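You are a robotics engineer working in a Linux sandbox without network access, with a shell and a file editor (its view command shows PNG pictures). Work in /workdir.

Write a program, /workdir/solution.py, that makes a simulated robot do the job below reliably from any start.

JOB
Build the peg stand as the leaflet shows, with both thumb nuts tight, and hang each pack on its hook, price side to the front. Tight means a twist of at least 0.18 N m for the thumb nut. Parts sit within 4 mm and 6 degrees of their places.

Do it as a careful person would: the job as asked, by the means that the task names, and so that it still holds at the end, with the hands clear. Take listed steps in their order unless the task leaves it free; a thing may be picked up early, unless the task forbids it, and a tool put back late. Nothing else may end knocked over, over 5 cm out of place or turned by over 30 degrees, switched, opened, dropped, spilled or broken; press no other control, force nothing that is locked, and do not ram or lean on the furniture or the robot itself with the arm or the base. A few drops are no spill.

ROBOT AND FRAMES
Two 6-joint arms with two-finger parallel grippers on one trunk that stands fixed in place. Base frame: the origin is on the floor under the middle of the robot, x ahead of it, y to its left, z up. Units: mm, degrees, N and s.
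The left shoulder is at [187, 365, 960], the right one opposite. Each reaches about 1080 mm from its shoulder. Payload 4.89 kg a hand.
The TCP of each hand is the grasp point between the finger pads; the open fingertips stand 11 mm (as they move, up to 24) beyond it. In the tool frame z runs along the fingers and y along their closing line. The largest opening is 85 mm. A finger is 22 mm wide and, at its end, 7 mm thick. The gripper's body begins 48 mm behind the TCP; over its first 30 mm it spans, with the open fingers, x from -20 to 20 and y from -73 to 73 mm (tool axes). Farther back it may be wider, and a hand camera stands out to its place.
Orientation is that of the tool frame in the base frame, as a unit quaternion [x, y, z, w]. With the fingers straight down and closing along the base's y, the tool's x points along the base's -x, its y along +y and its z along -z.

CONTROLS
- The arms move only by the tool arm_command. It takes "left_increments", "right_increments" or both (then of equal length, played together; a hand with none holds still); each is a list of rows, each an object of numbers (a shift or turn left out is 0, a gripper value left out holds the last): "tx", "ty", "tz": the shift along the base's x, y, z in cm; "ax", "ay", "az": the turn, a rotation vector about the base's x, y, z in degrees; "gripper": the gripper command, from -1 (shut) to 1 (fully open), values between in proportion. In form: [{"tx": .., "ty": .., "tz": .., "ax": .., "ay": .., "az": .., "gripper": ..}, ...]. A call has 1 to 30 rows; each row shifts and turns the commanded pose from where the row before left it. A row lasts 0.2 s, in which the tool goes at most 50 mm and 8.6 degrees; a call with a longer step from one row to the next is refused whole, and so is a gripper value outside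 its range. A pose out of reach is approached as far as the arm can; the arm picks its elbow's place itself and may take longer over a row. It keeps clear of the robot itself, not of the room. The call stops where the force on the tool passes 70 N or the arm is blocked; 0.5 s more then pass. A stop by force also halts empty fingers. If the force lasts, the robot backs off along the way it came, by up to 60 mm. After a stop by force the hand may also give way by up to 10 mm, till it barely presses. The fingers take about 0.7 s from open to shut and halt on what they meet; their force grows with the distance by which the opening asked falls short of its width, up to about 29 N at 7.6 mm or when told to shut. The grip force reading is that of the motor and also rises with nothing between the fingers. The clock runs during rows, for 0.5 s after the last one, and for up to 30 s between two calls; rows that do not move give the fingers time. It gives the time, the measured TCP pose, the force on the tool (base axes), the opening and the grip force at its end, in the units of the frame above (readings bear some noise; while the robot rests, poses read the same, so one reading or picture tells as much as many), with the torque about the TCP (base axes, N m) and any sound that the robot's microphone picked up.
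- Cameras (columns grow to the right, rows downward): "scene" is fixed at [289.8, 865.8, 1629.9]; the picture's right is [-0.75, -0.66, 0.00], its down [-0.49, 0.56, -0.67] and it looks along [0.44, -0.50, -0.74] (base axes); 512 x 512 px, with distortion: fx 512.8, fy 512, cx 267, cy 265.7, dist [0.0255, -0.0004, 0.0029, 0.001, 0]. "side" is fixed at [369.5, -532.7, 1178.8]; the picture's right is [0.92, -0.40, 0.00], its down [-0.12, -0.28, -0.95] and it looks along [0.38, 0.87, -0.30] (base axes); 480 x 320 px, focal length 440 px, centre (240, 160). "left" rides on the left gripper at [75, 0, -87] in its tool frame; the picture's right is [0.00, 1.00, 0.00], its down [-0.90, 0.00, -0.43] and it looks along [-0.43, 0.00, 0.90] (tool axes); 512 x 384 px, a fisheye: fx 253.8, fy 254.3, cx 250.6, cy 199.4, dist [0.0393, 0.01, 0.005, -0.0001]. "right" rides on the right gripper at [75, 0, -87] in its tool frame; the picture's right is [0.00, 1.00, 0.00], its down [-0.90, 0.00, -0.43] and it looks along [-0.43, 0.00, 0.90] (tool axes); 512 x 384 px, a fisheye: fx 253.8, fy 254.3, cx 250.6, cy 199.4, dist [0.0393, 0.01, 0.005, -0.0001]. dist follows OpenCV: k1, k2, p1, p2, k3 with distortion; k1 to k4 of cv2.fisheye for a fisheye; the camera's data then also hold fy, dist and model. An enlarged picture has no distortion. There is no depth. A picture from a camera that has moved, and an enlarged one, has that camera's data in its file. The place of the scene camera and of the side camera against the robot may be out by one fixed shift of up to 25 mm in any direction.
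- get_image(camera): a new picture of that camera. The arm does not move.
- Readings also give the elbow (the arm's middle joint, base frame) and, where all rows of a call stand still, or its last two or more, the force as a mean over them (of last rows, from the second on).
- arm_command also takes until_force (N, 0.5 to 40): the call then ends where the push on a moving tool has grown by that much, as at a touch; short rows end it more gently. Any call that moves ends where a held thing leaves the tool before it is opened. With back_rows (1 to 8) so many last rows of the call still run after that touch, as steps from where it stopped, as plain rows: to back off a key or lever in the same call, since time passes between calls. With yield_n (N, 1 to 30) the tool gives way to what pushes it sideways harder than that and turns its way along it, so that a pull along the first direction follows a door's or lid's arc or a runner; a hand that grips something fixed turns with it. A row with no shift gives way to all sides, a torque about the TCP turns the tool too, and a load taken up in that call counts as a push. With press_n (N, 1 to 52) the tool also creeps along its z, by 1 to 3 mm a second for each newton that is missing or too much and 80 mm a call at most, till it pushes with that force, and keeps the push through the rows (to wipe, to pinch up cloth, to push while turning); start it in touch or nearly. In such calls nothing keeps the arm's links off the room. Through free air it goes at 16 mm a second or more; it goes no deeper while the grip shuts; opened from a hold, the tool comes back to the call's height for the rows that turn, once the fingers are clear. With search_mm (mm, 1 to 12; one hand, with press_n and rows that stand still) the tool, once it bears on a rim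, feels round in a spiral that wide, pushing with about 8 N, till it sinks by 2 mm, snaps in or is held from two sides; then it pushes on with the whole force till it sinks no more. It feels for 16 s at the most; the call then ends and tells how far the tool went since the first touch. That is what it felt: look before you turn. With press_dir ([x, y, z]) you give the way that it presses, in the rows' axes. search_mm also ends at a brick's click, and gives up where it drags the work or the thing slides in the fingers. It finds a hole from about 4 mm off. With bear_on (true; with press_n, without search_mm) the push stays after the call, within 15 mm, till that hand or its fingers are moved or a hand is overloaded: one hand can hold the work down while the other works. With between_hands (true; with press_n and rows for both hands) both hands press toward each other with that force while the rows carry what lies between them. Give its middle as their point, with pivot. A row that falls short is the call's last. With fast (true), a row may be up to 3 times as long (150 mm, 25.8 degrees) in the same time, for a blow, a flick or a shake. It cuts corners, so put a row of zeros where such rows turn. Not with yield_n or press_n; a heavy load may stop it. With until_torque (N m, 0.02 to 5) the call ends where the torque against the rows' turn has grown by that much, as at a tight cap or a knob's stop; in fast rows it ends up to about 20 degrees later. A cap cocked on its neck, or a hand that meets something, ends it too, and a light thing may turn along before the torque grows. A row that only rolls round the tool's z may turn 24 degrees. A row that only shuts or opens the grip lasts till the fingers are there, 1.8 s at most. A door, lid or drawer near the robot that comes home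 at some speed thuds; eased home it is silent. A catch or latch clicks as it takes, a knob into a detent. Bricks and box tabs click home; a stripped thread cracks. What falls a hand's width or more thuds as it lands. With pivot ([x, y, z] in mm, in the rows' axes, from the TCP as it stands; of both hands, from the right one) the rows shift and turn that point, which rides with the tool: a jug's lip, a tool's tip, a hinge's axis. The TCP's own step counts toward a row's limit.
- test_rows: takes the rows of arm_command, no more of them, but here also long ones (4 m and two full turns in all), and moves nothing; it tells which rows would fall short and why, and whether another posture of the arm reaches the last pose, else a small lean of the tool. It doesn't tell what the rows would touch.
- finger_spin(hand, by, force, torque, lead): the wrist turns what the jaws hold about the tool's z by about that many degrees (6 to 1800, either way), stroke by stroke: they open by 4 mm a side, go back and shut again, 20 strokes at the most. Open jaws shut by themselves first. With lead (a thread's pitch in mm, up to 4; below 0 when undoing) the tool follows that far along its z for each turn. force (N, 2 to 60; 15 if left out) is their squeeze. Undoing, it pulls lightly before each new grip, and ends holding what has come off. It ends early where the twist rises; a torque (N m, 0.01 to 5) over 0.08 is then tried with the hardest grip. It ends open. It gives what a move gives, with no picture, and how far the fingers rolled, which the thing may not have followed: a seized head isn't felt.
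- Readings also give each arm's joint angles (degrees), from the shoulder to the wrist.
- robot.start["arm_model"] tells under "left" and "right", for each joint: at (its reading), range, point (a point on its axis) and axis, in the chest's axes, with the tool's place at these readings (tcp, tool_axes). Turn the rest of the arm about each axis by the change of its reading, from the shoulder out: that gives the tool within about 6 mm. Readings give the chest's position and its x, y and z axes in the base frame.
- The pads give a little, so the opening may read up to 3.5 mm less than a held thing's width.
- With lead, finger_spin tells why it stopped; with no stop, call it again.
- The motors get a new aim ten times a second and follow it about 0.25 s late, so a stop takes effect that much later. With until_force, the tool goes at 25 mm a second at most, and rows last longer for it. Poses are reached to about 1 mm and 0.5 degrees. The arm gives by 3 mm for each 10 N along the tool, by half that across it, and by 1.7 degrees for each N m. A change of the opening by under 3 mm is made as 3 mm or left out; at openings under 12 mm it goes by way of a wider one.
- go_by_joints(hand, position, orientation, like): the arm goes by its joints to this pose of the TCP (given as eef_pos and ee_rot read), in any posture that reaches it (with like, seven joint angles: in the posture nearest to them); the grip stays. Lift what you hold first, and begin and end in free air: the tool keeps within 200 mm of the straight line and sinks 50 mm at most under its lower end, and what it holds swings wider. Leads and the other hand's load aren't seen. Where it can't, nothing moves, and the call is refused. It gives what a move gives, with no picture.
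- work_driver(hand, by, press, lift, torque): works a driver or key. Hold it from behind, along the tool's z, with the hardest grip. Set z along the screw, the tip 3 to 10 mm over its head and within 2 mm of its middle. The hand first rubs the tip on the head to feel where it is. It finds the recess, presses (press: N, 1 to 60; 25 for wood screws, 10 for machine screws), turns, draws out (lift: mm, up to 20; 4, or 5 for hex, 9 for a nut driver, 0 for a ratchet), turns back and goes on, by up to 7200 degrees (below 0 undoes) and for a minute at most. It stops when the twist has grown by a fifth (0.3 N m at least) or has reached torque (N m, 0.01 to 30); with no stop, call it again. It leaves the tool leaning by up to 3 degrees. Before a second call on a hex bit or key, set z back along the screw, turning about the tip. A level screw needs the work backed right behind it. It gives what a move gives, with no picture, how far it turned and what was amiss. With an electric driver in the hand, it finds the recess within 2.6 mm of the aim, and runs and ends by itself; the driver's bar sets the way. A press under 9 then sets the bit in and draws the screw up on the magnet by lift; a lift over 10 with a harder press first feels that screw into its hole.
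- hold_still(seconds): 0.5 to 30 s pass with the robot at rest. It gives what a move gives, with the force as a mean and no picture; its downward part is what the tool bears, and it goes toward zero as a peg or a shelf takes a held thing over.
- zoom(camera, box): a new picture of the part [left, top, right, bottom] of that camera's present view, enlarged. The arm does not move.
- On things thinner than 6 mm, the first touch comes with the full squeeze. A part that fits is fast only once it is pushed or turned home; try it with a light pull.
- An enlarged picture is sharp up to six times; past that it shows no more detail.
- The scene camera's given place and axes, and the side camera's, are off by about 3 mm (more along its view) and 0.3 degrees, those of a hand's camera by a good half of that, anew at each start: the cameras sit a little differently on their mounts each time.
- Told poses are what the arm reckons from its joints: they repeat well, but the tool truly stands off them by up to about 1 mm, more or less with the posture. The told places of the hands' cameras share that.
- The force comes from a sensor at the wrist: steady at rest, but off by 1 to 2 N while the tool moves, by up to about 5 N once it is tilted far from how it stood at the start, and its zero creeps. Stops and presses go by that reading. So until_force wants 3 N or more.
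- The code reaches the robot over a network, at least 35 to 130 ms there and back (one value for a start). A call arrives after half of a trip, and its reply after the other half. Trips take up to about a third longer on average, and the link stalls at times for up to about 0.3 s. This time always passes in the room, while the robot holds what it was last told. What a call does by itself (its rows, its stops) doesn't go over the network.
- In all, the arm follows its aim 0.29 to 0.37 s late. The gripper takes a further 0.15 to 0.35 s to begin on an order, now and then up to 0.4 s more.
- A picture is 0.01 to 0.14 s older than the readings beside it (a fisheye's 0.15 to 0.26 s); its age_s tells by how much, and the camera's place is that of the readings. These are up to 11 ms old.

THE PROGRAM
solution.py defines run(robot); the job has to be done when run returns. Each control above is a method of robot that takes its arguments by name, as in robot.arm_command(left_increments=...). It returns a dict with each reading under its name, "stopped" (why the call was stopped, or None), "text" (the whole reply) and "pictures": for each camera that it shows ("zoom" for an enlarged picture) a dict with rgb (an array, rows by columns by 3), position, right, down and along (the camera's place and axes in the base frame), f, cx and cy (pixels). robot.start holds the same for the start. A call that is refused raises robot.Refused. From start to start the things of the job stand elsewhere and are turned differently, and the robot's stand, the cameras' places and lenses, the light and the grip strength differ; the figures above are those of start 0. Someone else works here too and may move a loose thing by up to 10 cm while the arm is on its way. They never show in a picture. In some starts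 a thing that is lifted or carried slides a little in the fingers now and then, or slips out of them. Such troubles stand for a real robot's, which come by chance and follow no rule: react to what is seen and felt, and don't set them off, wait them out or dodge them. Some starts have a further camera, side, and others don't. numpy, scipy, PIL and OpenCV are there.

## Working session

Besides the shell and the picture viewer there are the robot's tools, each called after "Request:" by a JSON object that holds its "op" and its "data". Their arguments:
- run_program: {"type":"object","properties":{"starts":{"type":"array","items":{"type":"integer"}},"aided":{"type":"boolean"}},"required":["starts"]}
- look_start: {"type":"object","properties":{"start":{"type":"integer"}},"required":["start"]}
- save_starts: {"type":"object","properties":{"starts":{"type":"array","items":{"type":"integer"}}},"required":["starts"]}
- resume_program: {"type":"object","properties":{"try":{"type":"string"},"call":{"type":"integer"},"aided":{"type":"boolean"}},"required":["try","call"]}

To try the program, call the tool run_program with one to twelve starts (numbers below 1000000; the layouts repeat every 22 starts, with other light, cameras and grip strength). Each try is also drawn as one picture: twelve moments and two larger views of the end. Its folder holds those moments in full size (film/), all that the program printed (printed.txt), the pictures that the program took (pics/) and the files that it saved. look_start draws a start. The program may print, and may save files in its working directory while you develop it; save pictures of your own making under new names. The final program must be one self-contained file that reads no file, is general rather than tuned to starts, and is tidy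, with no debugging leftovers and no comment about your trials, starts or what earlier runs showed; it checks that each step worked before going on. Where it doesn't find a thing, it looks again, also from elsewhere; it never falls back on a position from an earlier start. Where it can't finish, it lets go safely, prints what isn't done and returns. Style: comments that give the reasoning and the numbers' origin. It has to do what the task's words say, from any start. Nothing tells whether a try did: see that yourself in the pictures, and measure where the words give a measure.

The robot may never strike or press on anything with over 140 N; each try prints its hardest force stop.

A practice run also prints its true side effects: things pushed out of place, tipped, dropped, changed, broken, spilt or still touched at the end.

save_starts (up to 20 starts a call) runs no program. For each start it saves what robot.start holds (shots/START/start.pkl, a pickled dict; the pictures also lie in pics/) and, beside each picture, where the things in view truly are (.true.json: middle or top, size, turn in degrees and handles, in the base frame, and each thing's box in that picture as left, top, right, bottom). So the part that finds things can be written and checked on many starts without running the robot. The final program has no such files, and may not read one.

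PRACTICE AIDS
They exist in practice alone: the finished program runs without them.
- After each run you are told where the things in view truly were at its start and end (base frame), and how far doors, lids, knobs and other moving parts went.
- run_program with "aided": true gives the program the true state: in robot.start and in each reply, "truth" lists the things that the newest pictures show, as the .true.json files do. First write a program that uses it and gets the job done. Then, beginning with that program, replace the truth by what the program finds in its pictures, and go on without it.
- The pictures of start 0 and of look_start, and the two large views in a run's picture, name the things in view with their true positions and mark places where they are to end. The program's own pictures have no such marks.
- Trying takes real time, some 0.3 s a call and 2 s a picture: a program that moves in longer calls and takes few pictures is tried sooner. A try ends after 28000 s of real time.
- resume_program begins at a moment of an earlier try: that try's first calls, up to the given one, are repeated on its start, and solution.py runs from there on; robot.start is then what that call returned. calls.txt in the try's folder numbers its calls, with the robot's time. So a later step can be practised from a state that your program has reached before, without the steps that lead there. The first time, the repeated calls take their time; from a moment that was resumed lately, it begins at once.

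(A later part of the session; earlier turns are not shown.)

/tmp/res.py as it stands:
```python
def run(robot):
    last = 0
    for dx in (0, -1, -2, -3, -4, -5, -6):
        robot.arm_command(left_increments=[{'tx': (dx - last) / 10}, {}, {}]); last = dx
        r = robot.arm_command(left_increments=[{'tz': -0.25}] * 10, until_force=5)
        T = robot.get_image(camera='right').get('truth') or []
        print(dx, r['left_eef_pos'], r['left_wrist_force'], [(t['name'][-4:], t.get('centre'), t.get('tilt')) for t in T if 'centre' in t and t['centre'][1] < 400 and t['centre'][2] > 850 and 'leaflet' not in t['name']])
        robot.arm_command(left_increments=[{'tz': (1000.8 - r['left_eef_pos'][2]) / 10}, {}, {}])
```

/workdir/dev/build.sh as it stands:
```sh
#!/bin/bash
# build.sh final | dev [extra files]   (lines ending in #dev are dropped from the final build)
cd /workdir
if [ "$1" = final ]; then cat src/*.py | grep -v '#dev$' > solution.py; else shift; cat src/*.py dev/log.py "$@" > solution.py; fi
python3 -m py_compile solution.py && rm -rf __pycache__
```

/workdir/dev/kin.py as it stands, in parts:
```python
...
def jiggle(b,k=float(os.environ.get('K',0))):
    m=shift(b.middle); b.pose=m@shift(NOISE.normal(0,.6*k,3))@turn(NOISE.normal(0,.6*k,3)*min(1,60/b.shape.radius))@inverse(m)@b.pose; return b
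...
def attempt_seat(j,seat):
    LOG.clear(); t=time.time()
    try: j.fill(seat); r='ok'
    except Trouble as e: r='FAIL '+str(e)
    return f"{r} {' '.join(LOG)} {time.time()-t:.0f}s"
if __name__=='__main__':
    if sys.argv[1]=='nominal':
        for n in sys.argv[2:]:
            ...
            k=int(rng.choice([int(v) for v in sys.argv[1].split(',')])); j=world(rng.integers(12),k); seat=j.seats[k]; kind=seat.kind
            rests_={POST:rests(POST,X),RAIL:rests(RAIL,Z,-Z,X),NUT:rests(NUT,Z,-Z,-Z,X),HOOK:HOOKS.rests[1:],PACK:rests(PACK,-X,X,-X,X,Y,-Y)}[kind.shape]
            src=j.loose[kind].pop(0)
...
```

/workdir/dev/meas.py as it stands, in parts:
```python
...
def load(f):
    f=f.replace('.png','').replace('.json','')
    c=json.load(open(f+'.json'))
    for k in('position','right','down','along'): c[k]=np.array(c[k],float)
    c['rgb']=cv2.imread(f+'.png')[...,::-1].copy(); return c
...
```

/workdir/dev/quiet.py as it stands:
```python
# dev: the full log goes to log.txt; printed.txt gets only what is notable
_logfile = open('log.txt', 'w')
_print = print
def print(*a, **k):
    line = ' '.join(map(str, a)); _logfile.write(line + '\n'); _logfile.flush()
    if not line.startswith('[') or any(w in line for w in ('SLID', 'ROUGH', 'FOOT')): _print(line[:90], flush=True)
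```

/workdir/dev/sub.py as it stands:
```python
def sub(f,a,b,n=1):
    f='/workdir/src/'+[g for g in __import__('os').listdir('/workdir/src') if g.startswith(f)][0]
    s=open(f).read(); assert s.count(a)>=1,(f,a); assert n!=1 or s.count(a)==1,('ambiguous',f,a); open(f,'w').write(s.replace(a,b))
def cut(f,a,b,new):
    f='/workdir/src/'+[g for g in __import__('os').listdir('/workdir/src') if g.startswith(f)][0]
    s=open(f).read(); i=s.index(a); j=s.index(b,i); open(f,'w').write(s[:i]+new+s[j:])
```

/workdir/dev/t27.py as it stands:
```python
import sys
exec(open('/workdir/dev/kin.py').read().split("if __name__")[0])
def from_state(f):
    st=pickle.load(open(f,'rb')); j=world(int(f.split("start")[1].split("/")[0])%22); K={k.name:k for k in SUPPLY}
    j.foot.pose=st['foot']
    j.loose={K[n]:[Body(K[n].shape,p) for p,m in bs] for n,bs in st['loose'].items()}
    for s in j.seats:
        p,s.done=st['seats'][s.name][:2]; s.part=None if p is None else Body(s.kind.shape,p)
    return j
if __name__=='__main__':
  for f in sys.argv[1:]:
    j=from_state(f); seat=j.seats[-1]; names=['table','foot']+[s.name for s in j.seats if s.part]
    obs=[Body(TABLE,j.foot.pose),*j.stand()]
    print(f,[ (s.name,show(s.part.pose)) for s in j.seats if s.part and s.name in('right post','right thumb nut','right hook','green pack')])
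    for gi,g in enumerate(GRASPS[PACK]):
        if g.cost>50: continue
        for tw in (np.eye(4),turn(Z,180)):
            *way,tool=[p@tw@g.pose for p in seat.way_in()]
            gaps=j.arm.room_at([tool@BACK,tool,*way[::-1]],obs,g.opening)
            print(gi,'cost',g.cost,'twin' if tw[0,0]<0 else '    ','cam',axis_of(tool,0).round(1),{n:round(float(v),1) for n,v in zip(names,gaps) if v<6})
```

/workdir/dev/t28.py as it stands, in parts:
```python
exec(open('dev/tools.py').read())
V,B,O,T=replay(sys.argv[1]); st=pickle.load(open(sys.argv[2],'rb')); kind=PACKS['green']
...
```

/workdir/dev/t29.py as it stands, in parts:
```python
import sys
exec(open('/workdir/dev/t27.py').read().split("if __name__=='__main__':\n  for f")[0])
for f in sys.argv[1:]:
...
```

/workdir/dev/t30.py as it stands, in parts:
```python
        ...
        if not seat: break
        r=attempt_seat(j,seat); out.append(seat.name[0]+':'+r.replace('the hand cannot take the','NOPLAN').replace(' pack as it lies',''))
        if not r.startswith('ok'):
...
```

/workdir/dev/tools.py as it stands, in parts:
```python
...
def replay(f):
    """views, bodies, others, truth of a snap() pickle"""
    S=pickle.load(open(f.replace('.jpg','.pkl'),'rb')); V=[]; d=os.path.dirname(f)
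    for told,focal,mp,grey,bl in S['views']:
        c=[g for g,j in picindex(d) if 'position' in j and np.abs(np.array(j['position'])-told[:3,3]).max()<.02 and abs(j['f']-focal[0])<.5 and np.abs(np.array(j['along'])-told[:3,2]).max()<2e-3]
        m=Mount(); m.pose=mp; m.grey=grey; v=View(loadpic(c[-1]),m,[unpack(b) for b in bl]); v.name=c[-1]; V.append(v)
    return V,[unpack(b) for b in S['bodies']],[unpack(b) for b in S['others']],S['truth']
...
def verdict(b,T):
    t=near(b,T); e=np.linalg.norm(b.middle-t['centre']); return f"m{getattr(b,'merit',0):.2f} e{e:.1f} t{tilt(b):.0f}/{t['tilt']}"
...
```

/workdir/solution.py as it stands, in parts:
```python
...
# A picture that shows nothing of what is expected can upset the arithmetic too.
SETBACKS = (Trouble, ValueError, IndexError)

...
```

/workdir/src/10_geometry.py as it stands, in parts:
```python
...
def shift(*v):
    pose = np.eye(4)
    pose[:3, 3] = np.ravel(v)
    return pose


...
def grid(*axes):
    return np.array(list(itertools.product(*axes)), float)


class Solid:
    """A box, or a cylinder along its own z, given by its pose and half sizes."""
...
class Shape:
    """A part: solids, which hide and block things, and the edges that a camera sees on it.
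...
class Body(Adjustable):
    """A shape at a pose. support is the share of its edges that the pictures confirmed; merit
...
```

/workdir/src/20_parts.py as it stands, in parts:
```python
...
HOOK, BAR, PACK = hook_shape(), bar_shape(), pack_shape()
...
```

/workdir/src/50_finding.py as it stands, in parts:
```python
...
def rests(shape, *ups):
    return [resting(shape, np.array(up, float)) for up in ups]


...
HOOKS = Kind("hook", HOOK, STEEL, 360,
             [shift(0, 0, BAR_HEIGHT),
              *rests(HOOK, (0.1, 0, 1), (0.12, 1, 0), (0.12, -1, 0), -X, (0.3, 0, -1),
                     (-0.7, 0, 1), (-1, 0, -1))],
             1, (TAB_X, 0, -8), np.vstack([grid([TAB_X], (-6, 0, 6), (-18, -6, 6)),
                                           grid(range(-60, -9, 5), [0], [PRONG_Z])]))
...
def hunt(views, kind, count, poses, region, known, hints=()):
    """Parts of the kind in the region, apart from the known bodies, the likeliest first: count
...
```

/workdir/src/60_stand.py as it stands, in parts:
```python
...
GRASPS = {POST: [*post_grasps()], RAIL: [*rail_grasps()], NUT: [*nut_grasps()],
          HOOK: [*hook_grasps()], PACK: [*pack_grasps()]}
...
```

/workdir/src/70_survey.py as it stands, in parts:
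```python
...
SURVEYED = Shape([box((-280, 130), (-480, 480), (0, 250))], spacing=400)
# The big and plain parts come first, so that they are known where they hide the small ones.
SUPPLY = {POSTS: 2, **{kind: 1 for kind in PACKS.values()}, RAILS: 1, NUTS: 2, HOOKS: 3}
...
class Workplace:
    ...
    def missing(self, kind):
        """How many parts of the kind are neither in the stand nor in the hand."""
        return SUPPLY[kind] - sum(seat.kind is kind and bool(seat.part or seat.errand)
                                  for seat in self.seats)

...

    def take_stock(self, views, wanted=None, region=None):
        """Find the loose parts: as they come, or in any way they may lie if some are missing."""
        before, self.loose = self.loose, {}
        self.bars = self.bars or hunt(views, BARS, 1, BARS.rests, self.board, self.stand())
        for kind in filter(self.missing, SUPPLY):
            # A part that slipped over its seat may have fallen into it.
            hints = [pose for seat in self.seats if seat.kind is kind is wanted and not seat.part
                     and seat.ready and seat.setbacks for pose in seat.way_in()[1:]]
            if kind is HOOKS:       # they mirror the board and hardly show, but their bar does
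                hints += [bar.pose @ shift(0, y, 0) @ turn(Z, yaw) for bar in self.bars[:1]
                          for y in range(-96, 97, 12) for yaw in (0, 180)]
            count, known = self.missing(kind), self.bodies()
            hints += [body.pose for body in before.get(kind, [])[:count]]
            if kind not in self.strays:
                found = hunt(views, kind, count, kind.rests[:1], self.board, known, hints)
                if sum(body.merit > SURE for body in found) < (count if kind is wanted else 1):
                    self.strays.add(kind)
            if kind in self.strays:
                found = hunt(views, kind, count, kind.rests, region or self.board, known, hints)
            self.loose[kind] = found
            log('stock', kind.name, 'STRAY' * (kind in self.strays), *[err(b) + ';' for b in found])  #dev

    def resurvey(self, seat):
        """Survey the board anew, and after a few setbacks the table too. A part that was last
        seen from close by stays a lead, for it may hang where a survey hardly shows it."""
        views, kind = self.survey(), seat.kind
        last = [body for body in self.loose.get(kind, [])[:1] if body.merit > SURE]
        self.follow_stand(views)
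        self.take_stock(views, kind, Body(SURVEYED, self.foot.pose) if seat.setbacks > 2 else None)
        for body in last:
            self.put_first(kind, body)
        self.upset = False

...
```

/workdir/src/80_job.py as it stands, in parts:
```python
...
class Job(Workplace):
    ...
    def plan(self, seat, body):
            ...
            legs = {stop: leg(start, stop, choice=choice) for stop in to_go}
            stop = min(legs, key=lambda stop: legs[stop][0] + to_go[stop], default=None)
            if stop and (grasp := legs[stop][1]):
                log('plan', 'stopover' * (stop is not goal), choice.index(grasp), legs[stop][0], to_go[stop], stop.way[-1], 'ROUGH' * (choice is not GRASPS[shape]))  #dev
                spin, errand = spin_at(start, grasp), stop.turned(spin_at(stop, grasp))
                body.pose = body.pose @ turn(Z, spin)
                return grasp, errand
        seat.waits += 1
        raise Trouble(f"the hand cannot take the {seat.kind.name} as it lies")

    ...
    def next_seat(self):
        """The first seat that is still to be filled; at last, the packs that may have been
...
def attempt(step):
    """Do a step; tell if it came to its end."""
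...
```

```bash
cd /workdir; grep -h "plan " runs/03[2-4]*/log.txt | awk '{print $4,$5}' | grep -v "^stopover" | awk '{print $1}' | sort -n | uniq -c | tr '\n' ';'; echo; grep -h "plan stopover" runs/03[2-4]*/log.txt | awk '{print $5}' | sort -n | uniq -c | tr '\n' ';'
cat > dev/t31.py <<'E'
# finish the packs from a checkpoint, kinematically, with noise: t31.py count STATE.pkl
import sys
exec(open('/workdir/dev/t27.py').read().split("if __name__=='__main__':\n  for f")[0])
for i in range(int(sys.argv[1])):
    j=from_state(sys.argv[2]); out=[]
    for k in j.loose:
        j.loose[k]=[jiggle(b) for b in j.loose[k][:1]]
    for s in j.seats[8:]: s.setbacks=0
    for _ in range(9):
        seat=j.next_seat()
        if not seat: break
        r=attempt_seat(j,seat); out.append(seat.name[0]+':'+r.replace('the hand cannot take the','NOPLAN').replace(' pack as it lies',''))
        if not r.startswith('ok'):
            seat.setbacks+=2
            if seat.errand: out.append('HOLDING'); break
    print(i,'OK  ' if all(s.done for s in j.seats) else 'FAIL','|',' | '.join(out),flush=True)
E
(OMP_NUM_THREADS=1 K=1 timeout 400 python3 dev/t31.py 6 runs/034_start72/state0448.pkl > /tmp/a1.txt 2>&1 &) ; sed -i 's/HOOK:HOOKS.rests\[1:\]/HOOK:HOOKS.rests[int(os.environ.get("R",1)):]/' dev/kin.py; R=6 OMP_NUM_THREADS=1 K=1 timeout 400 python3 dev/kin.py 5,6,7 14 3 > /tmp/a2.txt 2>&1; sleep 5; echo; cut -c1-250 /tmp/a1.txt /tmp/a2.txt
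```

```text
    101 0;     51 1;      1 2;      9 3;      1 4;      1 5;      1 14;      9 55;      6 82;      8 88;
      1 4;      1 5;      1 6;      1 9;      3 11;      2 18;      1 20;      2 21;      1 23;      5 25;      1 29;      3 58;      2 59;      1 65;      1 69;      1 72;      1 74;      1 76;      1 78;      3 84;      1 88;      1 104;
0 OK   | o:FAIL NOPLAN orange  2s | g:ok g1/45 h0 2s | b:ok g55/55 h0 2s | o:ok stopg76/110 g82/103 h0 20s
1 OK   | o:ok stopg79/147 g82/123 h0 22s | g:ok g1/45 h0 3s | b:ok g86/148 h1 2s
2 OK   | o:ok stopg76/110 g82/103 h0 19s | g:ok g1/45 h0 3s | b:ok g55/55 h0 3s
3 OK   | o:ok stopg78/85 g82/103 h0 19s | g:ok g1/45 h0 2s | b:ok g55/55 h0 2s
4 OK   | o:FAIL NOPLAN orange  2s | g:ok g1/45 h0 2s | b:ok g55/55 h0 2s | o:ok stopg76/110 g82/103 h0 17s
5 OK   | o:FAIL NOPLAN orange  1s | g:ok g1/45 h0 2s | b:ok g55/55 h0 2s | o:ok stopg76/110 g82/103 h0 18s
0 right hook rest 0 [807 361] z [-0.6  0.1  0.8] ok g0/45 h0 5s
1 left hook rest 1 [819 507] z [-0.2 -0.7 -0.7] ok stopg210/21ROUGH stopg84/155 stopg59/200 g1/24 h0 50s
2 middle hook rest 1 [848 686] z [-0.5 -0.5 -0.7] ok stopg85/146 stopg59/191 g1/24 h0 47s
3 left hook rest 0 [792 402] z [-0.2 -0.5  0.8] ok g1/33 h0 2s
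4 right hook rest 1 [851 549] z [ 0.4 -0.6 -0.7] ok stopg30/179 stopg39/158 g37/130 h0 46s
5 middle hook rest 1 [813 655] z [-0.1  0.7 -0.7] ok stopg85/154 stopg59/191 g1/24 h0 45s
6 middle hook rest 1 [726 583] z [-0.  -0.7 -0.7] ok stopg85/156 stopg59/191 g1/24 h0 42s
7 left hook rest 0 [729 411] z [ 0.6 -0.1  0.8] ok stopg58/179 g0/24 h0 17s
8 middle hook rest 1 [735 462] z [ 0.7  0.2 -0.7] ok stopg86/179 stopg58/200 g0/24 h0 39s
9 middle hook rest 0 [805 681] z [-0.2  0.5  0.8] ok g0/32 h0 1s
10 left hook rest 1 [823 657] z [-0.3 -0.6 -0.7] ok stopg510/14ROUGH stopg85/137 stopg59/191 g1/24 h0 45s
11 right hook rest 1 [876 447] z [ 0.5  0.5 -0.7] ok stopg277/20ROUGH stopg84/147 stopg58/200 g0/24 h0 49s
```

```bash
cd /workdir; cat > dev/t32.py <<'E'
exec(open('dev/tools.py').read())
import time
st=pickle.load(open(sys.argv[1],'rb'))
pose,mid,half=st['board']; board=Body(Shape([Solid(shift(mid),half)],spacing=400),st['foot'])
for f in sys.argv[2:]:
    V,B,O,T=replay(f); t=time.time()
    K={k.name:k for k in SUPPLY}
    known=B+[Body(PACK,bs[0][0]) for n,bs in st['loose'].items() if 'pack' in n and bs]
    F=hunt(V,HOOKS,1,HOOKS.rests,board,known)
    print(f,f'{time.time()-t:.0f}s',*[f"{b.middle} {verdict(b,T)};" for b in F],flush=True)
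E
R=runs/034_start67; (OMP_NUM_THREADS=1 python3 dev/t32.py $R/state0448.pkl $R/o0466_survey.pkl $R/o0492_survey.pkl > /tmp/a1.txt 2>&1 &) ; OMP_NUM_THREADS=1 python3 dev/t32.py $R/state0448.pkl $R/o0519_survey.pkl $R/o0545_survey.pkl; sleep 3; cat /tmp/a1.txt; cat dev/res.sh
```

```text
runs/034_start67/o0519_survey.pkl 74s [728.46 447.11 783.18] m0.61 e2.2 t36/33; [861.02 -36.7  754.62] m0.37 e448.7 t91/2; [731.03 613.08 792.76] m0.35 e166.5 t135/33;
runs/034_start67/o0545_survey.pkl 81s [728.92 447.27 782.68] m0.58 e1.7 t35/33; [859.02 -37.29 755.14] m0.25 e448.8 t95/2;
runs/034_start67/o0466_survey.pkl 81s [728.74 447.19 783.19] m0.60 e2.2 t35/33; [856.85 -34.72 762.77] m0.34 e443.2 t160/2; [665.32 804.52 757.68] m0.26 e363.9 t171/33;
#!/bin/bash
# res.sh RUNDIR CALL < body : dev build whose run() restores the checkpoint and runs the (indented) body with `job`
cd /workdir
{ echo "def run(robot):"; echo "    job = restore(robot, '$(base64 -w0 runs/$1/state$(printf %04d $2).pkl)', $2)"; cat; } > /tmp/res.py
dev/build.sh dev /tmp/res.py
```

```bash
cd /workdir; python3 - <<'E'
exec(open('dev/sub.py').read())
sub('70','''    def take_stock(self, views, wanted=None, region=None):
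        """Find the loose parts: as they come, or in any way they may lie if some are missing."""
''','''    def take_stock(self, views, wanted=None, setbacks=0):
        """Find the loose parts: as they come, or in any way they may lie if some are missing.
        After a few setbacks the wanted kind is also sought, by turns, propped up at any angle
        and off the board."""
''')
sub('70','''            if kind in self.strays:
                found = hunt(views, kind, count, kind.rests, region or self.board, known, hints)
''','''            if kind in self.strays:
                poses, region = kind.rests, self.board
                if kind is wanted and setbacks in (2, 4):
                    poses = poses + rests(kind.shape, *ALL_ROUND)
                if kind is wanted and setbacks in (3, 5):
                    region = Body(SURVEYED, self.foot.pose)
                found = hunt(views, kind, count, poses, region, known, hints)
''')
sub('70','''        """Survey the board anew, and after a few setbacks the table too. A part that was last
        seen from close by stays a lead, for it may hang where a survey hardly shows it."""
''','''        """Survey the board anew. A part that was last seen from close by stays a lead, for it may
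        hang where a survey hardly shows it."""
''')
sub('70','''        self.take_stock(views, kind, Body(SURVEYED, self.foot.pose) if seat.setbacks > 2 else None)
''','''        self.take_stock(views, kind, seat.setbacks)
''')
sub('70','''# The big and plain parts come first''','''ALL_ROUND = [up for up in grid(*[(-1, 0, 1)] * 3) if up.any()]      # directions 45 degrees apart
# The big and plain parts come first''')
E
sed -e 's/HOOKS.rests,board/HOOKS.rests[:-2]+rests(HOOK,*ALL_ROUND),board/' dev/t32.py > dev/t33.py; R=runs/034_start67; (OMP_NUM_THREADS=1 /usr/bin/env python3 dev/t33.py $R/state0448.pkl $R/o0466_survey.pkl > /tmp/a1.txt 2>&1 &) ; OMP_NUM_THREADS=1 python3 dev/t33.py $R/state0448.pkl $R/o0519_survey.pkl; sleep 20; cat /tmp/a1.txt
```

```text
runs/034_start67/o0519_survey.pkl 406s [845.6  -63.55 784.73] m0.46 e461.0 t136/2; [916.95 622.61 788.54] m0.40 e253.0 t59/2; [961.35 312.56 768.24] m0.39 e228.1 t55/2; [923.99 769.78 775.28] m0.39 e377.2 t126/33; [906.02 590.31 782.13] m0.38 e227.8 t134/33; [989.17 252.9  772.77] m0.38 e262.8 t57/2; [890.73 -39.6  777.09] m0.38 e445.7 t135/2; [672.5  798.3  766.46] m0.38 e356.1 t38/33; [921.48 689.07 778.28] m0.36 e309.3 t126/33; [922.02 730.39 777.66] m0.36 e342.9 t126/33; [767.94 -82.15 763.72] m0.36 e488.9 t128/2; [731.03 613.08 792.76] m0.35 e166.5 t135/33; [737.23 -84.52 759.23] m0.35 e497.3 t126/2; [798.57 -83.1  763.05] m0.34 e487.4 t126/2; [695.56 590.47 798.67] m0.31 e148.4 t126/33; [882.2  793.31 782.43] m0.31 e378.7 t50/33; [935.21  65.35 772.34] m0.30 e365.0 t55/2; [935.85  92.23 774.44] m0.29 e342.2 t55/2; [849.64 -37.21 754.22] m0.27 e448.6 t156/2;
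```

```bash
cd /workdir; pkill -f t33.py; python3 - <<'E'
exec(open('dev/sub.py').read())
sub('70','''    def take_stock(self, views, wanted=None, setbacks=0):
        """Find the loose parts: as they come, or in any way they may lie if some are missing.
        After a few setbacks the wanted kind is also sought, by turns, propped up at any angle
        and off the board."""
''','''    def take_stock(self, views, wanted=None, region=None):
        """Find the loose parts: as they come, or in any way they may lie if some are missing."""
''')
sub('70','''            if kind in self.strays:
                poses, region = kind.rests, self.board
                if kind is wanted and setbacks in (2, 4):
                    poses = poses + rests(kind.shape, *ALL_ROUND)
                if kind is wanted and setbacks in (3, 5):
                    region = Body(SURVEYED, self.foot.pose)
                found = hunt(views, kind, count, poses, region, known, hints)
''','''            if kind in self.strays:
                found = hunt(views, kind, count, kind.rests, region or self.board, known, hints)
''')
sub('70','''        """Survey the board anew. A part that was last seen from close by stays a lead, for it may
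        hang where a survey hardly shows it."""
''','''        """Survey the board anew, and after a few setbacks the table too. A part that was last
        seen from close by stays a lead, for it may hang where a survey hardly shows it."""
''')
sub('70','''        self.take_stock(views, kind, seat.setbacks)
''','''        self.take_stock(views, kind, Body(SURVEYED, self.foot.pose) if seat.setbacks > 2 else None)
''')
sub('70','''ALL_ROUND = [up for up in grid(*[(-1, 0, 1)] * 3) if up.any()]      # directions 45 degrees apart
''','')
E
ls runs/034_start72/state0*; sed -n 583,586p runs/034_start72/calls.txt | cut -c1-150
dev/res.sh 034_start72 583 <<'E'
    job.upset = False
    for s in job.seats: s.stale = False
    job.seats[8].setbacks = 1; job.seats[8].waits = 1
    for s in job.seats[9:]:
        for g in GRASPS[PACK]:
            if g.width < 10: s.failed[g] = 3
    attempt(job.build); attempt(job.finish)
    print([s.name for s in job.seats if not s.done])
E
```

```text
runs/034_start72/state0051.pkl
runs/034_start72/state0079.pkl
runs/034_start72/state0106.pkl
runs/034_start72/state0120.pkl
runs/034_start72/state0174.pkl
runs/034_start72/state0242.pkl
runs/034_start72/state0264.pkl
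runs/034_start72/state0358.pkl
runs/034_start72/state0389.pkl
runs/034_start72/state0416.pkl
runs/034_start72/state0443.pkl
runs/034_start72/state0448.pkl
runs/034_start72/state0475.pkl
runs/034_start72/state0502.pkl
runs/034_start72/state0529.pkl
runs/034_start72/state0556.pkl
runs/034_start72/state0583.pkl
runs/034_start72/state0619.pkl
runs/034_start72/state0685.pkl
runs/034_start72/state0719.pkl
583 1583.7 s arm_command
584 1587.9 s arm_command
585 1588.8 s arm_command
586 1588.9 s zoom
```

Request:
{"op": "resume_program", "data": {"try": "034_start72", "call": 583, "aided": true}}

```text
start 72: the program ran to its end; ended at 1861 s after 107 calls; force stops 0; side effects: none; picture: runs/035_start72/film.png
truly, at the start (base frame, mm): stand post middle [710.0, 700.0, 854.0], turned -90.0 degrees; stand post middle [710.0, 610.0, 854.0], turned -90.0 degrees; notched rail middle [665.0, 365.0, 761.0], turned -97.0 degrees; display hook middle [861.0, 745.0, 781.0], turned -90.0 degrees; tea infuser pack middle [935.0, 71.0, 760.0], turned -91.0 degrees; display hook middle [861.0, 670.0, 781.0], turned -90.0 degrees; bottle stopper pack middle [852.0, -19.0, 805.0], turned -90.0 degrees; display hook middle [861.0, 595.0, 781.0], turned -90.0 degrees; oil pourer pack middle [858.0, 155.0, 805.0], turned -90.0 degrees; thumb nut middle [699.0, 124.0, 758.0], turned 48.0 degrees; thumb nut middle [707.0, 31.0, 758.0], turned 174.0 degrees; tea towel middle [773.0, -147.0, 780.0], its own corners [[745.0, -114.0, 745.0], [868.0, -192.0, 745.0], [837.0, -108.0, 745.0], [672.0, -121.0, 745.0]], 17% lying open; blue towel tub middle [790.0, -165.0, 767.0], turned -90.0 degrees
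truly, at the end (base frame, mm): stand post middle [860.0, 240.0, 860.0], turned -92.0 degrees; stand post middle [860.0, 500.0, 860.0], turned -92.0 degrees; notched rail middle [860.0, 370.0, 942.0], turned 90.0 degrees; display hook middle [826.0, 295.0, 943.0], turned -90.0 degrees; tea infuser pack middle [828.0, 446.0, 886.0], turned -90.0 degrees; display hook middle [826.0, 371.0, 943.0], turned -90.0 degrees; bottle stopper pack middle [827.0, 371.0, 886.0], turned -88.0 degrees; display hook middle [826.0, 446.0, 943.0], turned -90.0 degrees; oil pourer pack middle [827.0, 295.0, 886.0], turned -90.0 degrees; thumb nut middle [860.0, 500.0, 964.0], turned 24.0 degrees; thumb nut middle [860.0, 240.0, 964.0], turned 166.0 degrees
[0.2 1.  1.3]
[649 1714s] plan stopover 76 110.02 102.50 [741.5 330.9 760.5]r[-0. 90.  0.] 
[651 1746s] hover 0.67 [935.1  71.9 761.4] m0.00 s0.75 t90/90 err[0.1 0.9 1.4]
[654 1753s] gripped 40.00 [911.9  72.4 788.8]r[  1.8 159.7  -0.1]
[663 1775s]    settle orange pack [0.67, 0.24, 0.14, 0.36]
[663 1775s]    settle orange pack [0.2, 0.21, 0.12, 0.15, 0.14]
[663 1775s]    settle orange pack [0.56, 0.32, 0.25, 0.08, 0.27]
[663 1775s]    settle orange pack [0.06, 0.15, 0.23, 0.16, 0.1]
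[663 1775s]    settle orange pack [0.13, 0.11, 0.05, 0.08, 0.21]
[663 1775s]    settle orange pack [0.04, 0.17, 0.21, 0.16, 0.1]
[663 1775s]    settle orange pack [0.1, 0.1, 0.06, 0.04, 0.06]
[663 1775s]    settle orange pack [0.12, 0.08, 0.06, 0.04, 0.14]
[663 1775s]    settle orange pack [0.17, 0.29, 0.24, 0.09, 0.13]
[663 1775s]    settle orange pack [0.08, 0.13, 0.23, 0.24, 0.08]
[663 1775s]    settle orange pack [0.09, 0.16, 0.05, 0.07, 0.2]
[663 1775s]    settle orange pack [0.24, 0.16, 0.56, 0.27, 0.08]
[663 1775s]    settle orange pack [0.17, 0.11, 0.06, 0.06, 0.18]
[663 1775s]    settle orange pack [0.02, 0.07, 0.02, 0.0, 0.09]
[663 1775s]    settle orange pack [0.04, 0.04, 0.05, 0.02, 0.01]
[663 1775s]    settle orange pack [0.18, 0.17, 0.05, 0.1, 0.16]
[663 1775s]    settle orange pack [0.11, 0.11, 0.01, 0.0, 0.22]
[663 1775s]    settle orange pack [0.03, 0.03, 0.04, 0.11, 0.06]
[663 1775s]    settle orange pack [0.07, 0.07, 0.18, 0.23, 0.06]
[663 1775s] examined orange pack [697.  332.  761.3] m0.67 s0.79 t90/90 err[-0.   1.   1.3]
[663 1775s] plan  82 102.40 0 [827.  446.9 930.3]r[ 0.   0.  -0.1] 
[665 1808s] hover 0.76 [696.8 332.  761.4] m0.00 s0.77 t90/90 err[-0.2  1.   1.4]
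[668 1815s] gripped 40.00 [686.8 331.8 788.1]r[   0.5 -170.5   -0.3]
[672 1827s] helper [ 611.9  151.4 1153.5]r[-48.5 117.4  25.3] [ 1.2 -0.4  0.7]r[-0.1  0.1  0.1] [0.69, 0.69, 0.7, 0.7, 0.65, 0.69, 0.67, 0.71, 0.71, 0.82, 0.82]
[674 1827s] in hand  [-2.1  0.7  0.1] 0.71 [-2.2  0.8  0.1] 0.71 [760.8 446.8 897.6] m0.00 s0.71 t0/1 err[-0.2  0.8  1.6]
[677 1830s] in hand  [ 0.  -0.4 -0. ] 0.71 [ 0.1 -0.3 -0. ] 0.71 [772.3 446.5 895.9] m0.00 s0.71 t0/1 err[-0.7  0.5  1.9]
[681 1838s] in hand  [-0.4 -0.3  0. ] 0.68 [-0.3 -0.3 -0. ] 0.68 [826.6 446.4 890.3] m0.00 s0.68 t0/1 err[-0.4  0.4  1.3]
[689 1857s]    settle orange pack [0.58, 0.3, 0.03, 0.29]
[689 1857s] check orange pack True [ 1.6  0.8  0.4 -1.  -0.1  0. ] [828.7 446.9 886.7] m0.58 s0.66 t1/1 err[0.7 0.9 0.7]
[689 1857s] checkpoint
[]
```

```bash
cd /workdir; { echo "def run(robot):"; echo "    job = restore(robot, '$(base64 -w0 runs/034_start67/state0448.pkl)', 448)"; cat <<'E'
    job.upset = True
    attempt(job.build); attempt(job.finish)
    print([s.name for s in job.seats if not s.done])
E
} > /tmp/res.py; dev/build.sh dev dev/quiet.py /tmp/res.py; sed -i 's#^dev/build.sh dev /tmp/res.py#dev/build.sh dev dev/quiet.py /tmp/res.py#' dev/res.sh
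```

```text
(no output)
```

Request:
{"op": "resume_program", "data": {"try": "034_start67", "call": 448, "aided": true}}

```text
start 67: the program ran to its end; ended at 1842 s after 232 calls; force stops 0; side effects: none; picture: runs/036_start67/film.png
truly, at the start (base frame, mm): stand post middle [710.0, 700.0, 854.0], turned -90.0 degrees; stand post middle [710.0, 610.0, 854.0], turned -90.0 degrees; notched rail middle [697.0, 372.0, 761.0], turned 81.0 degrees; display hook middle [861.0, 745.0, 781.0], turned -90.0 degrees; tea infuser pack middle [858.0, 68.0, 805.0], turned -90.0 degrees; display hook middle [861.0, 670.0, 781.0], turned -90.0 degrees; bottle stopper pack middle [899.0, -22.0, 760.0], turned -90.0 degrees; display hook middle [861.0, 595.0, 781.0], turned -90.0 degrees; oil pourer pack middle [897.0, 162.0, 763.0], turned 91.0 degrees; thumb nut middle [707.0, 150.0, 758.0], turned 17.0 degrees; thumb nut middle [715.0, 45.0, 758.0], turned -90.0 degrees; tea towel middle [773.0, -147.0, 780.0], its own corners [[745.0, -114.0, 745.0], [868.0, -192.0, 745.0], [837.0, -108.0, 745.0], [672.0, -121.0, 745.0]], 17% lying open; blue towel tub middle [790.0, -165.0, 767.0], turned -90.0 degrees
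truly, at the end (base frame, mm): stand post middle [860.0, 240.0, 860.0], turned -92.0 degrees; stand post middle [860.0, 500.0, 860.0], turned -92.0 degrees; notched rail middle [860.0, 370.0, 942.0], turned 90.0 degrees; display hook middle [826.0, 369.0, 943.0], turned -90.0 degrees; tea infuser pack middle [826.0, 445.0, 886.0], turned -90.0 degrees; display hook middle [826.0, 444.0, 943.0], turned -90.0 degrees; bottle stopper pack middle [826.0, 369.0, 886.0], turned -90.0 degrees; display hook middle [826.0, 294.0, 943.0], turned -90.0 degrees; oil pourer pack middle [828.0, 294.0, 886.0], turned -90.0 degrees; thumb nut middle [860.0, 500.0, 964.0], turned -12.0 degrees; thumb nut middle [860.0, 240.0, 964.0], turned -119.0 degrees
```

```bash
cd /workdir; python3 - <<'E'
exec(open('dev/sub.py').read())
sub('80','SETBACKS = (Trouble, ValueError, IndexError)','SETBACKS = (Trouble, ArithmeticError, LookupError, ValueError, cv2.error)')
E
dev/build.sh final; cp solution.py final_v1.py; cp -r src src_v1; grep -n "log(\|snap(\|trace(\|checkpoint(\|#dev\|open(" solution.py; wc solution.py; awk 'length>100' solution.py | wc -l; python3 - <<'E'
import ast,builtins
src=open('/workdir/solution.py').read(); t=ast.parse(src)
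defs=set(dir(builtins))
for n in ast.walk(t):
    if isinstance(n,(ast.FunctionDef,ast.ClassDef)): defs.add(n.name)
    elif isinstance(n,ast.Name) and isinstance(n.ctx,ast.Store): defs.add(n.id)
    elif isinstance(n,ast.arg): defs.add(n.arg)
    elif isinstance(n,ast.alias): defs.add((n.asname or n.name))
    elif isinstance(n,ast.ExceptHandler) and n.name: defs.add(n.name)
loads=[n.id for n in ast.walk(t) if isinstance(n,ast.Name) and isinstance(n.ctx,ast.Load)]
attrs=[n.attr for n in ast.walk(t) if isinstance(n,ast.Attribute) and isinstance(n.ctx,ast.Load)]
print('undefined',set(loads)-defs)
print('unused',sorted(d for d in defs-set(dir(builtins)) if d not in loads and d not in attrs))
print('unused attrs',{n.attr for n in ast.walk(t) if isinstance(n,ast.Attribute) and isinstance(n.ctx,ast.Store)}-set(attrs))
E
```

```text
220:        pieces = list(self.fixed_points(1.25 ** round(np.log(spacing) / np.log(1.25))))
535:    red, green, blue = np.log(cv2.GaussianBlur(balanced, (0, 0), 1.0) + 6).transpose(2, 0, 1)
  2184  13475 108506 solution.py
0
undefined set()
unused ['_']
unused attrs set()
```

Request:
{"op": "run_program", "data": {"starts": [12,13,14,15,16]}}

```text
start 12: the program ran to its end; ended at 751 s after 267 calls; force stops 0; side effects: none; picture: runs/037_start12/film.png
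truly, at the start (base frame, mm): stand post middle [710.0, 700.0, 854.0], turned -90.0 degrees; stand post middle [710.0, 610.0, 854.0], turned -90.0 degrees; notched rail middle [606.0, 353.0, 749.0], turned -92.0 degrees; display hook middle [861.0, 745.0, 781.0], turned -90.0 degrees; tea infuser pack middle [855.0, 68.0, 805.0], turned -90.0 degrees; display hook middle [861.0, 670.0, 781.0], turned -90.0 degrees; bottle stopper pack middle [855.0, -19.0, 805.0], turned -90.0 degrees; display hook middle [861.0, 595.0, 781.0], turned -90.0 degrees; oil pourer pack middle [855.0, 155.0, 805.0], turned -90.0 degrees; thumb nut middle [718.0, 140.0, 758.0], turned 159.0 degrees; thumb nut middle [715.0, 45.0, 758.0], turned -90.0 degrees; tea towel middle [773.0, -147.0, 780.0], its own corners [[745.0, -114.0, 745.0], [868.0, -192.0, 745.0], [837.0, -108.0, 745.0], [672.0, -121.0, 745.0]], 17% lying open; blue towel tub middle [790.0, -165.0, 767.0], turned -90.0 degrees; brown work board middle [795.0, 370.0, 764.0], turned -90.0 degrees; stand foot middle [823.0, 370.0, 769.0], turned -90.0 degrees
truly, at the end (base frame, mm): stand post middle [860.0, 240.0, 860.0], turned -90.0 degrees; stand post middle [860.0, 500.0, 860.0], turned -90.0 degrees; notched rail middle [606.0, 353.0, 749.0], turned -92.0 degrees; display hook middle [861.0, 745.0, 781.0], turned -90.0 degrees; tea infuser pack middle [855.0, 68.0, 805.0], turned -90.0 degrees; display hook middle [861.0, 670.0, 781.0], turned -90.0 degrees; bottle stopper pack middle [855.0, -19.0, 805.0], turned -90.0 degrees; display hook middle [861.0, 595.0, 781.0], turned -90.0 degrees; oil pourer pack middle [855.0, 155.0, 805.0], turned -90.0 degrees; thumb nut middle [718.0, 140.0, 758.0], turned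 159.0 degrees; thumb nut middle [715.0, 45.0, 758.0], turned -90.0 degrees
rail: the hand cannot take the rail as it lies
rail: the hand cannot take the rail as it lies
rail: the hand cannot take the rail as it lies
rail: the hand cannot take the rail as it lies
rail: the hand cannot take the rail as it lies
rail: the hand cannot take the rail as it lies
Not done: rail, left thumb nut, right thumb nut, left hook, middle hook, right hook, orange pack, green pack, blue pack

start 13: the program ran to its end; ended at 1069 s after 453 calls; force stops 0; side effects: none; picture: runs/037_start13/film.png
truly, at the start (base frame, mm): stand post middle [710.0, 700.0, 854.0], turned -90.0 degrees; stand post middle [710.0, 610.0, 854.0], turned -90.0 degrees; notched rail middle [685.0, 370.0, 761.0], turned -90.0 degrees; display hook middle [861.0, 745.0, 781.0], turned -90.0 degrees; tea infuser pack middle [855.0, 68.0, 805.0], turned -90.0 degrees; display hook middle [861.0, 670.0, 781.0], turned -90.0 degrees; bottle stopper pack middle [855.0, -19.0, 805.0], turned -90.0 degrees; display hook middle [861.0, 595.0, 781.0], turned -90.0 degrees; oil pourer pack middle [855.0, 155.0, 805.0], turned -90.0 degrees; thumb nut middle [715.0, 130.0, 758.0], turned -90.0 degrees; thumb nut middle [715.0, 45.0, 758.0], turned -90.0 degrees; tea towel middle [773.0, -147.0, 780.0], its own corners [[745.0, -114.0, 745.0], [868.0, -192.0, 745.0], [837.0, -108.0, 745.0], [672.0, -121.0, 745.0]], 17% lying open; blue towel tub middle [790.0, -165.0, 767.0], turned -90.0 degrees
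truly, at the end (base frame, mm): stand post middle [860.0, 240.0, 860.0], turned -92.0 degrees; stand post middle [860.0, 500.0, 860.0], turned -92.0 degrees; notched rail middle [860.0, 370.0, 942.0], turned -90.0 degrees; display hook middle [826.0, 295.0, 943.0], turned -90.0 degrees; tea infuser pack middle [827.0, 445.0, 886.0], turned -90.0 degrees; display hook middle [826.0, 370.0, 943.0], turned -90.0 degrees; bottle stopper pack middle [826.0, 370.0, 886.0], turned -90.0 degrees; display hook middle [826.0, 445.0, 943.0], turned -90.0 degrees; oil pourer pack middle [827.0, 295.0, 886.0], turned -90.0 degrees; thumb nut middle [860.0, 500.0, 964.0], turned -114.0 degrees; thumb nut middle [860.0, 240.0, 964.0], turned -111.0 degrees
The stand is built and the packs are hung.

start 14: the program ran to its end; ended at 1121 s after 499 calls; force stops 0; side effects: none; picture: runs/037_start14/film.png
truly, at the start (base frame, mm): stand post middle [710.0, 650.0, 854.0], turned -90.0 degrees; stand post middle [710.0, 560.0, 854.0], turned -90.0 degrees; notched rail middle [676.0, 318.0, 761.0], turned 83.0 degrees; display hook middle [861.0, 695.0, 781.0], turned -90.0 degrees; tea infuser pack middle [855.0, 18.0, 805.0], turned -90.0 degrees; display hook middle [861.0, 620.0, 781.0], turned -90.0 degrees; bottle stopper pack middle [855.0, -69.0, 805.0], turned -90.0 degrees; display hook middle [861.0, 545.0, 781.0], turned -90.0 degrees; oil pourer pack middle [855.0, 105.0, 805.0], turned -90.0 degrees; thumb nut middle [698.0, 76.0, 758.0], turned -65.0 degrees; thumb nut middle [707.0, 14.0, 758.0], turned -138.0 degrees; tea towel middle [773.0, -197.0, 780.0], its own corners [[745.0, -164.0, 745.0], [868.0, -242.0, 745.0],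 [837.0, -158.0, 745.0], [672.0, -171.0, 745.0]], 17% lying open; blue towel tub middle [790.0, -215.0, 767.0], turned -90.0 degrees
truly, at the end (base frame, mm): stand post middle [860.0, 190.0, 860.0], turned -91.0 degrees; stand post middle [860.0, 450.0, 860.0], turned -92.0 degrees; notched rail middle [860.0, 320.0, 942.0], turned 90.0 degrees; display hook middle [826.0, 245.0, 943.0], turned -90.0 degrees; tea infuser pack middle [825.0, 395.0, 886.0], turned -90.0 degrees; display hook middle [826.0, 321.0, 943.0], turned -90.0 degrees; bottle stopper pack middle [825.0, 321.0, 886.0], turned -90.0 degrees; display hook middle [826.0, 395.0, 943.0], turned -90.0 degrees; oil pourer pack middle [825.0, 245.0, 886.0], turned -90.0 degrees; thumb nut middle [860.0, 450.0, 964.0], turned -92.0 degrees; thumb nut middle [860.0, 190.0, 964.0], turned -159.0 degrees
green pack: a pose is out of the arm's reach
The stand is built and the packs are hung.

start 15: the program ran to its end; ended at 1076 s after 453 calls; force stops 0; side effects: none; picture: runs/037_start15/film.png
truly, at the start (base frame, mm): stand post middle [710.0, 750.0, 854.0], turned -90.0 degrees; stand post middle [710.0, 660.0, 854.0], turned -90.0 degrees; notched rail middle [685.0, 420.0, 761.0], turned -90.0 degrees; display hook middle [861.0, 795.0, 781.0], turned -90.0 degrees; tea infuser pack middle [855.0, 118.0, 805.0], turned -90.0 degrees; display hook middle [861.0, 720.0, 781.0], turned -90.0 degrees; bottle stopper pack middle [855.0, 31.0, 805.0], turned -90.0 degrees; display hook middle [861.0, 645.0, 781.0], turned -90.0 degrees; oil pourer pack middle [855.0, 205.0, 805.0], turned -90.0 degrees; thumb nut middle [727.0, 166.0, 758.0], turned 32.0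 degrees; thumb nut middle [715.0, 95.0, 758.0], turned -90.0 degrees; tea towel middle [773.0, -97.0, 780.0], its own corners [[745.0, -64.0, 745.0], [868.0, -142.0, 745.0], [837.0, -58.0, 745.0], [672.0, -71.0, 745.0]], 17% lying open; brown work board middle [795.0, 420.0, 764.0], turned -90.0 degrees; blue towel tub middle [790.0, -115.0, 767.0], turned -90.0 degrees; stand foot middle [823.0, 420.0, 769.0], turned -90.0 degrees
truly, at the end (base frame, mm): stand post middle [860.0, 290.0, 860.0], turned -91.0 degrees; stand post middle [860.0, 550.0, 860.0], turned -92.0 degrees; notched rail middle [860.0, 420.0, 942.0], turned -90.0 degrees; display hook middle [827.0, 345.0, 943.0], turned -90.0 degrees; tea infuser pack middle [826.0, 494.0, 886.0], turned -90.0 degrees; display hook middle [827.0, 420.0, 943.0], turned -90.0 degrees; bottle stopper pack middle [826.0, 420.0, 886.0], turned -90.0 degrees; display hook middle [827.0, 494.0, 943.0], turned -90.0 degrees; oil pourer pack middle [826.0, 345.0, 886.0], turned -90.0 degrees; thumb nut middle [860.0, 550.0, 964.0], turned 5.0 degrees; thumb nut middle [860.0, 290.0, 964.0], turned -107.0 degrees
The stand is built and the packs are hung.

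start 16: the program ran to its end; ended at 1112 s after 476 calls; force stops 0; side effects: none; picture: runs/037_start16/film.png
truly, at the start (base frame, mm): stand post middle [710.0, 700.0, 854.0], turned -90.0 degrees; stand post middle [710.0, 610.0, 854.0], turned -90.0 degrees; notched rail middle [685.0, 370.0, 761.0], turned -90.0 degrees; display hook middle [861.0, 745.0, 781.0], turned -90.0 degrees; tea infuser pack middle [855.0, 68.0, 805.0], turned -90.0 degrees; display hook middle [861.0, 670.0, 781.0], turned -90.0 degrees; bottle stopper pack middle [855.0, -19.0, 805.0], turned -90.0 degrees; display hook middle [861.0, 595.0, 781.0], turned -90.0 degrees; oil pourer pack middle [855.0, 155.0, 805.0], turned -90.0 degrees; thumb nut middle [728.0, 115.0, 758.0], turned -12.0 degrees; thumb nut middle [714.0, 62.0, 758.0], turned -179.0 degrees; tea towel middle [773.0, -147.0, 780.0], its own corners [[745.0, -114.0, 745.0], [868.0, -192.0, 745.0], [837.0, -108.0, 745.0], [672.0, -121.0, 745.0]], 17% lying open; blue towel tub middle [790.0, -165.0, 767.0], turned -90.0 degrees
truly, at the end (base frame, mm): stand post middle [860.0, 240.0, 860.0], turned -92.0 degrees; stand post middle [860.0, 500.0, 860.0], turned -92.0 degrees; notched rail middle [860.0, 370.0, 942.0], turned 90.0 degrees; display hook middle [826.0, 295.0, 943.0], turned -90.0 degrees; tea infuser pack middle [827.0, 444.0, 886.0], turned -90.0 degrees; display hook middle [826.0, 370.0, 943.0], turned -90.0 degrees; bottle stopper pack middle [826.0, 370.0, 886.0], turned -90.0 degrees; display hook middle [826.0, 445.0, 943.0], turned -90.0 degrees; oil pourer pack middle [825.0, 295.0, 886.0], turned -90.0 degrees; thumb nut middle [860.0, 500.0, 964.0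], turned -40.0 degrees; thumb nut middle [860.0, 240.0, 964.0], turned 156.0 degrees
The stand is built and the packs are hung.
```

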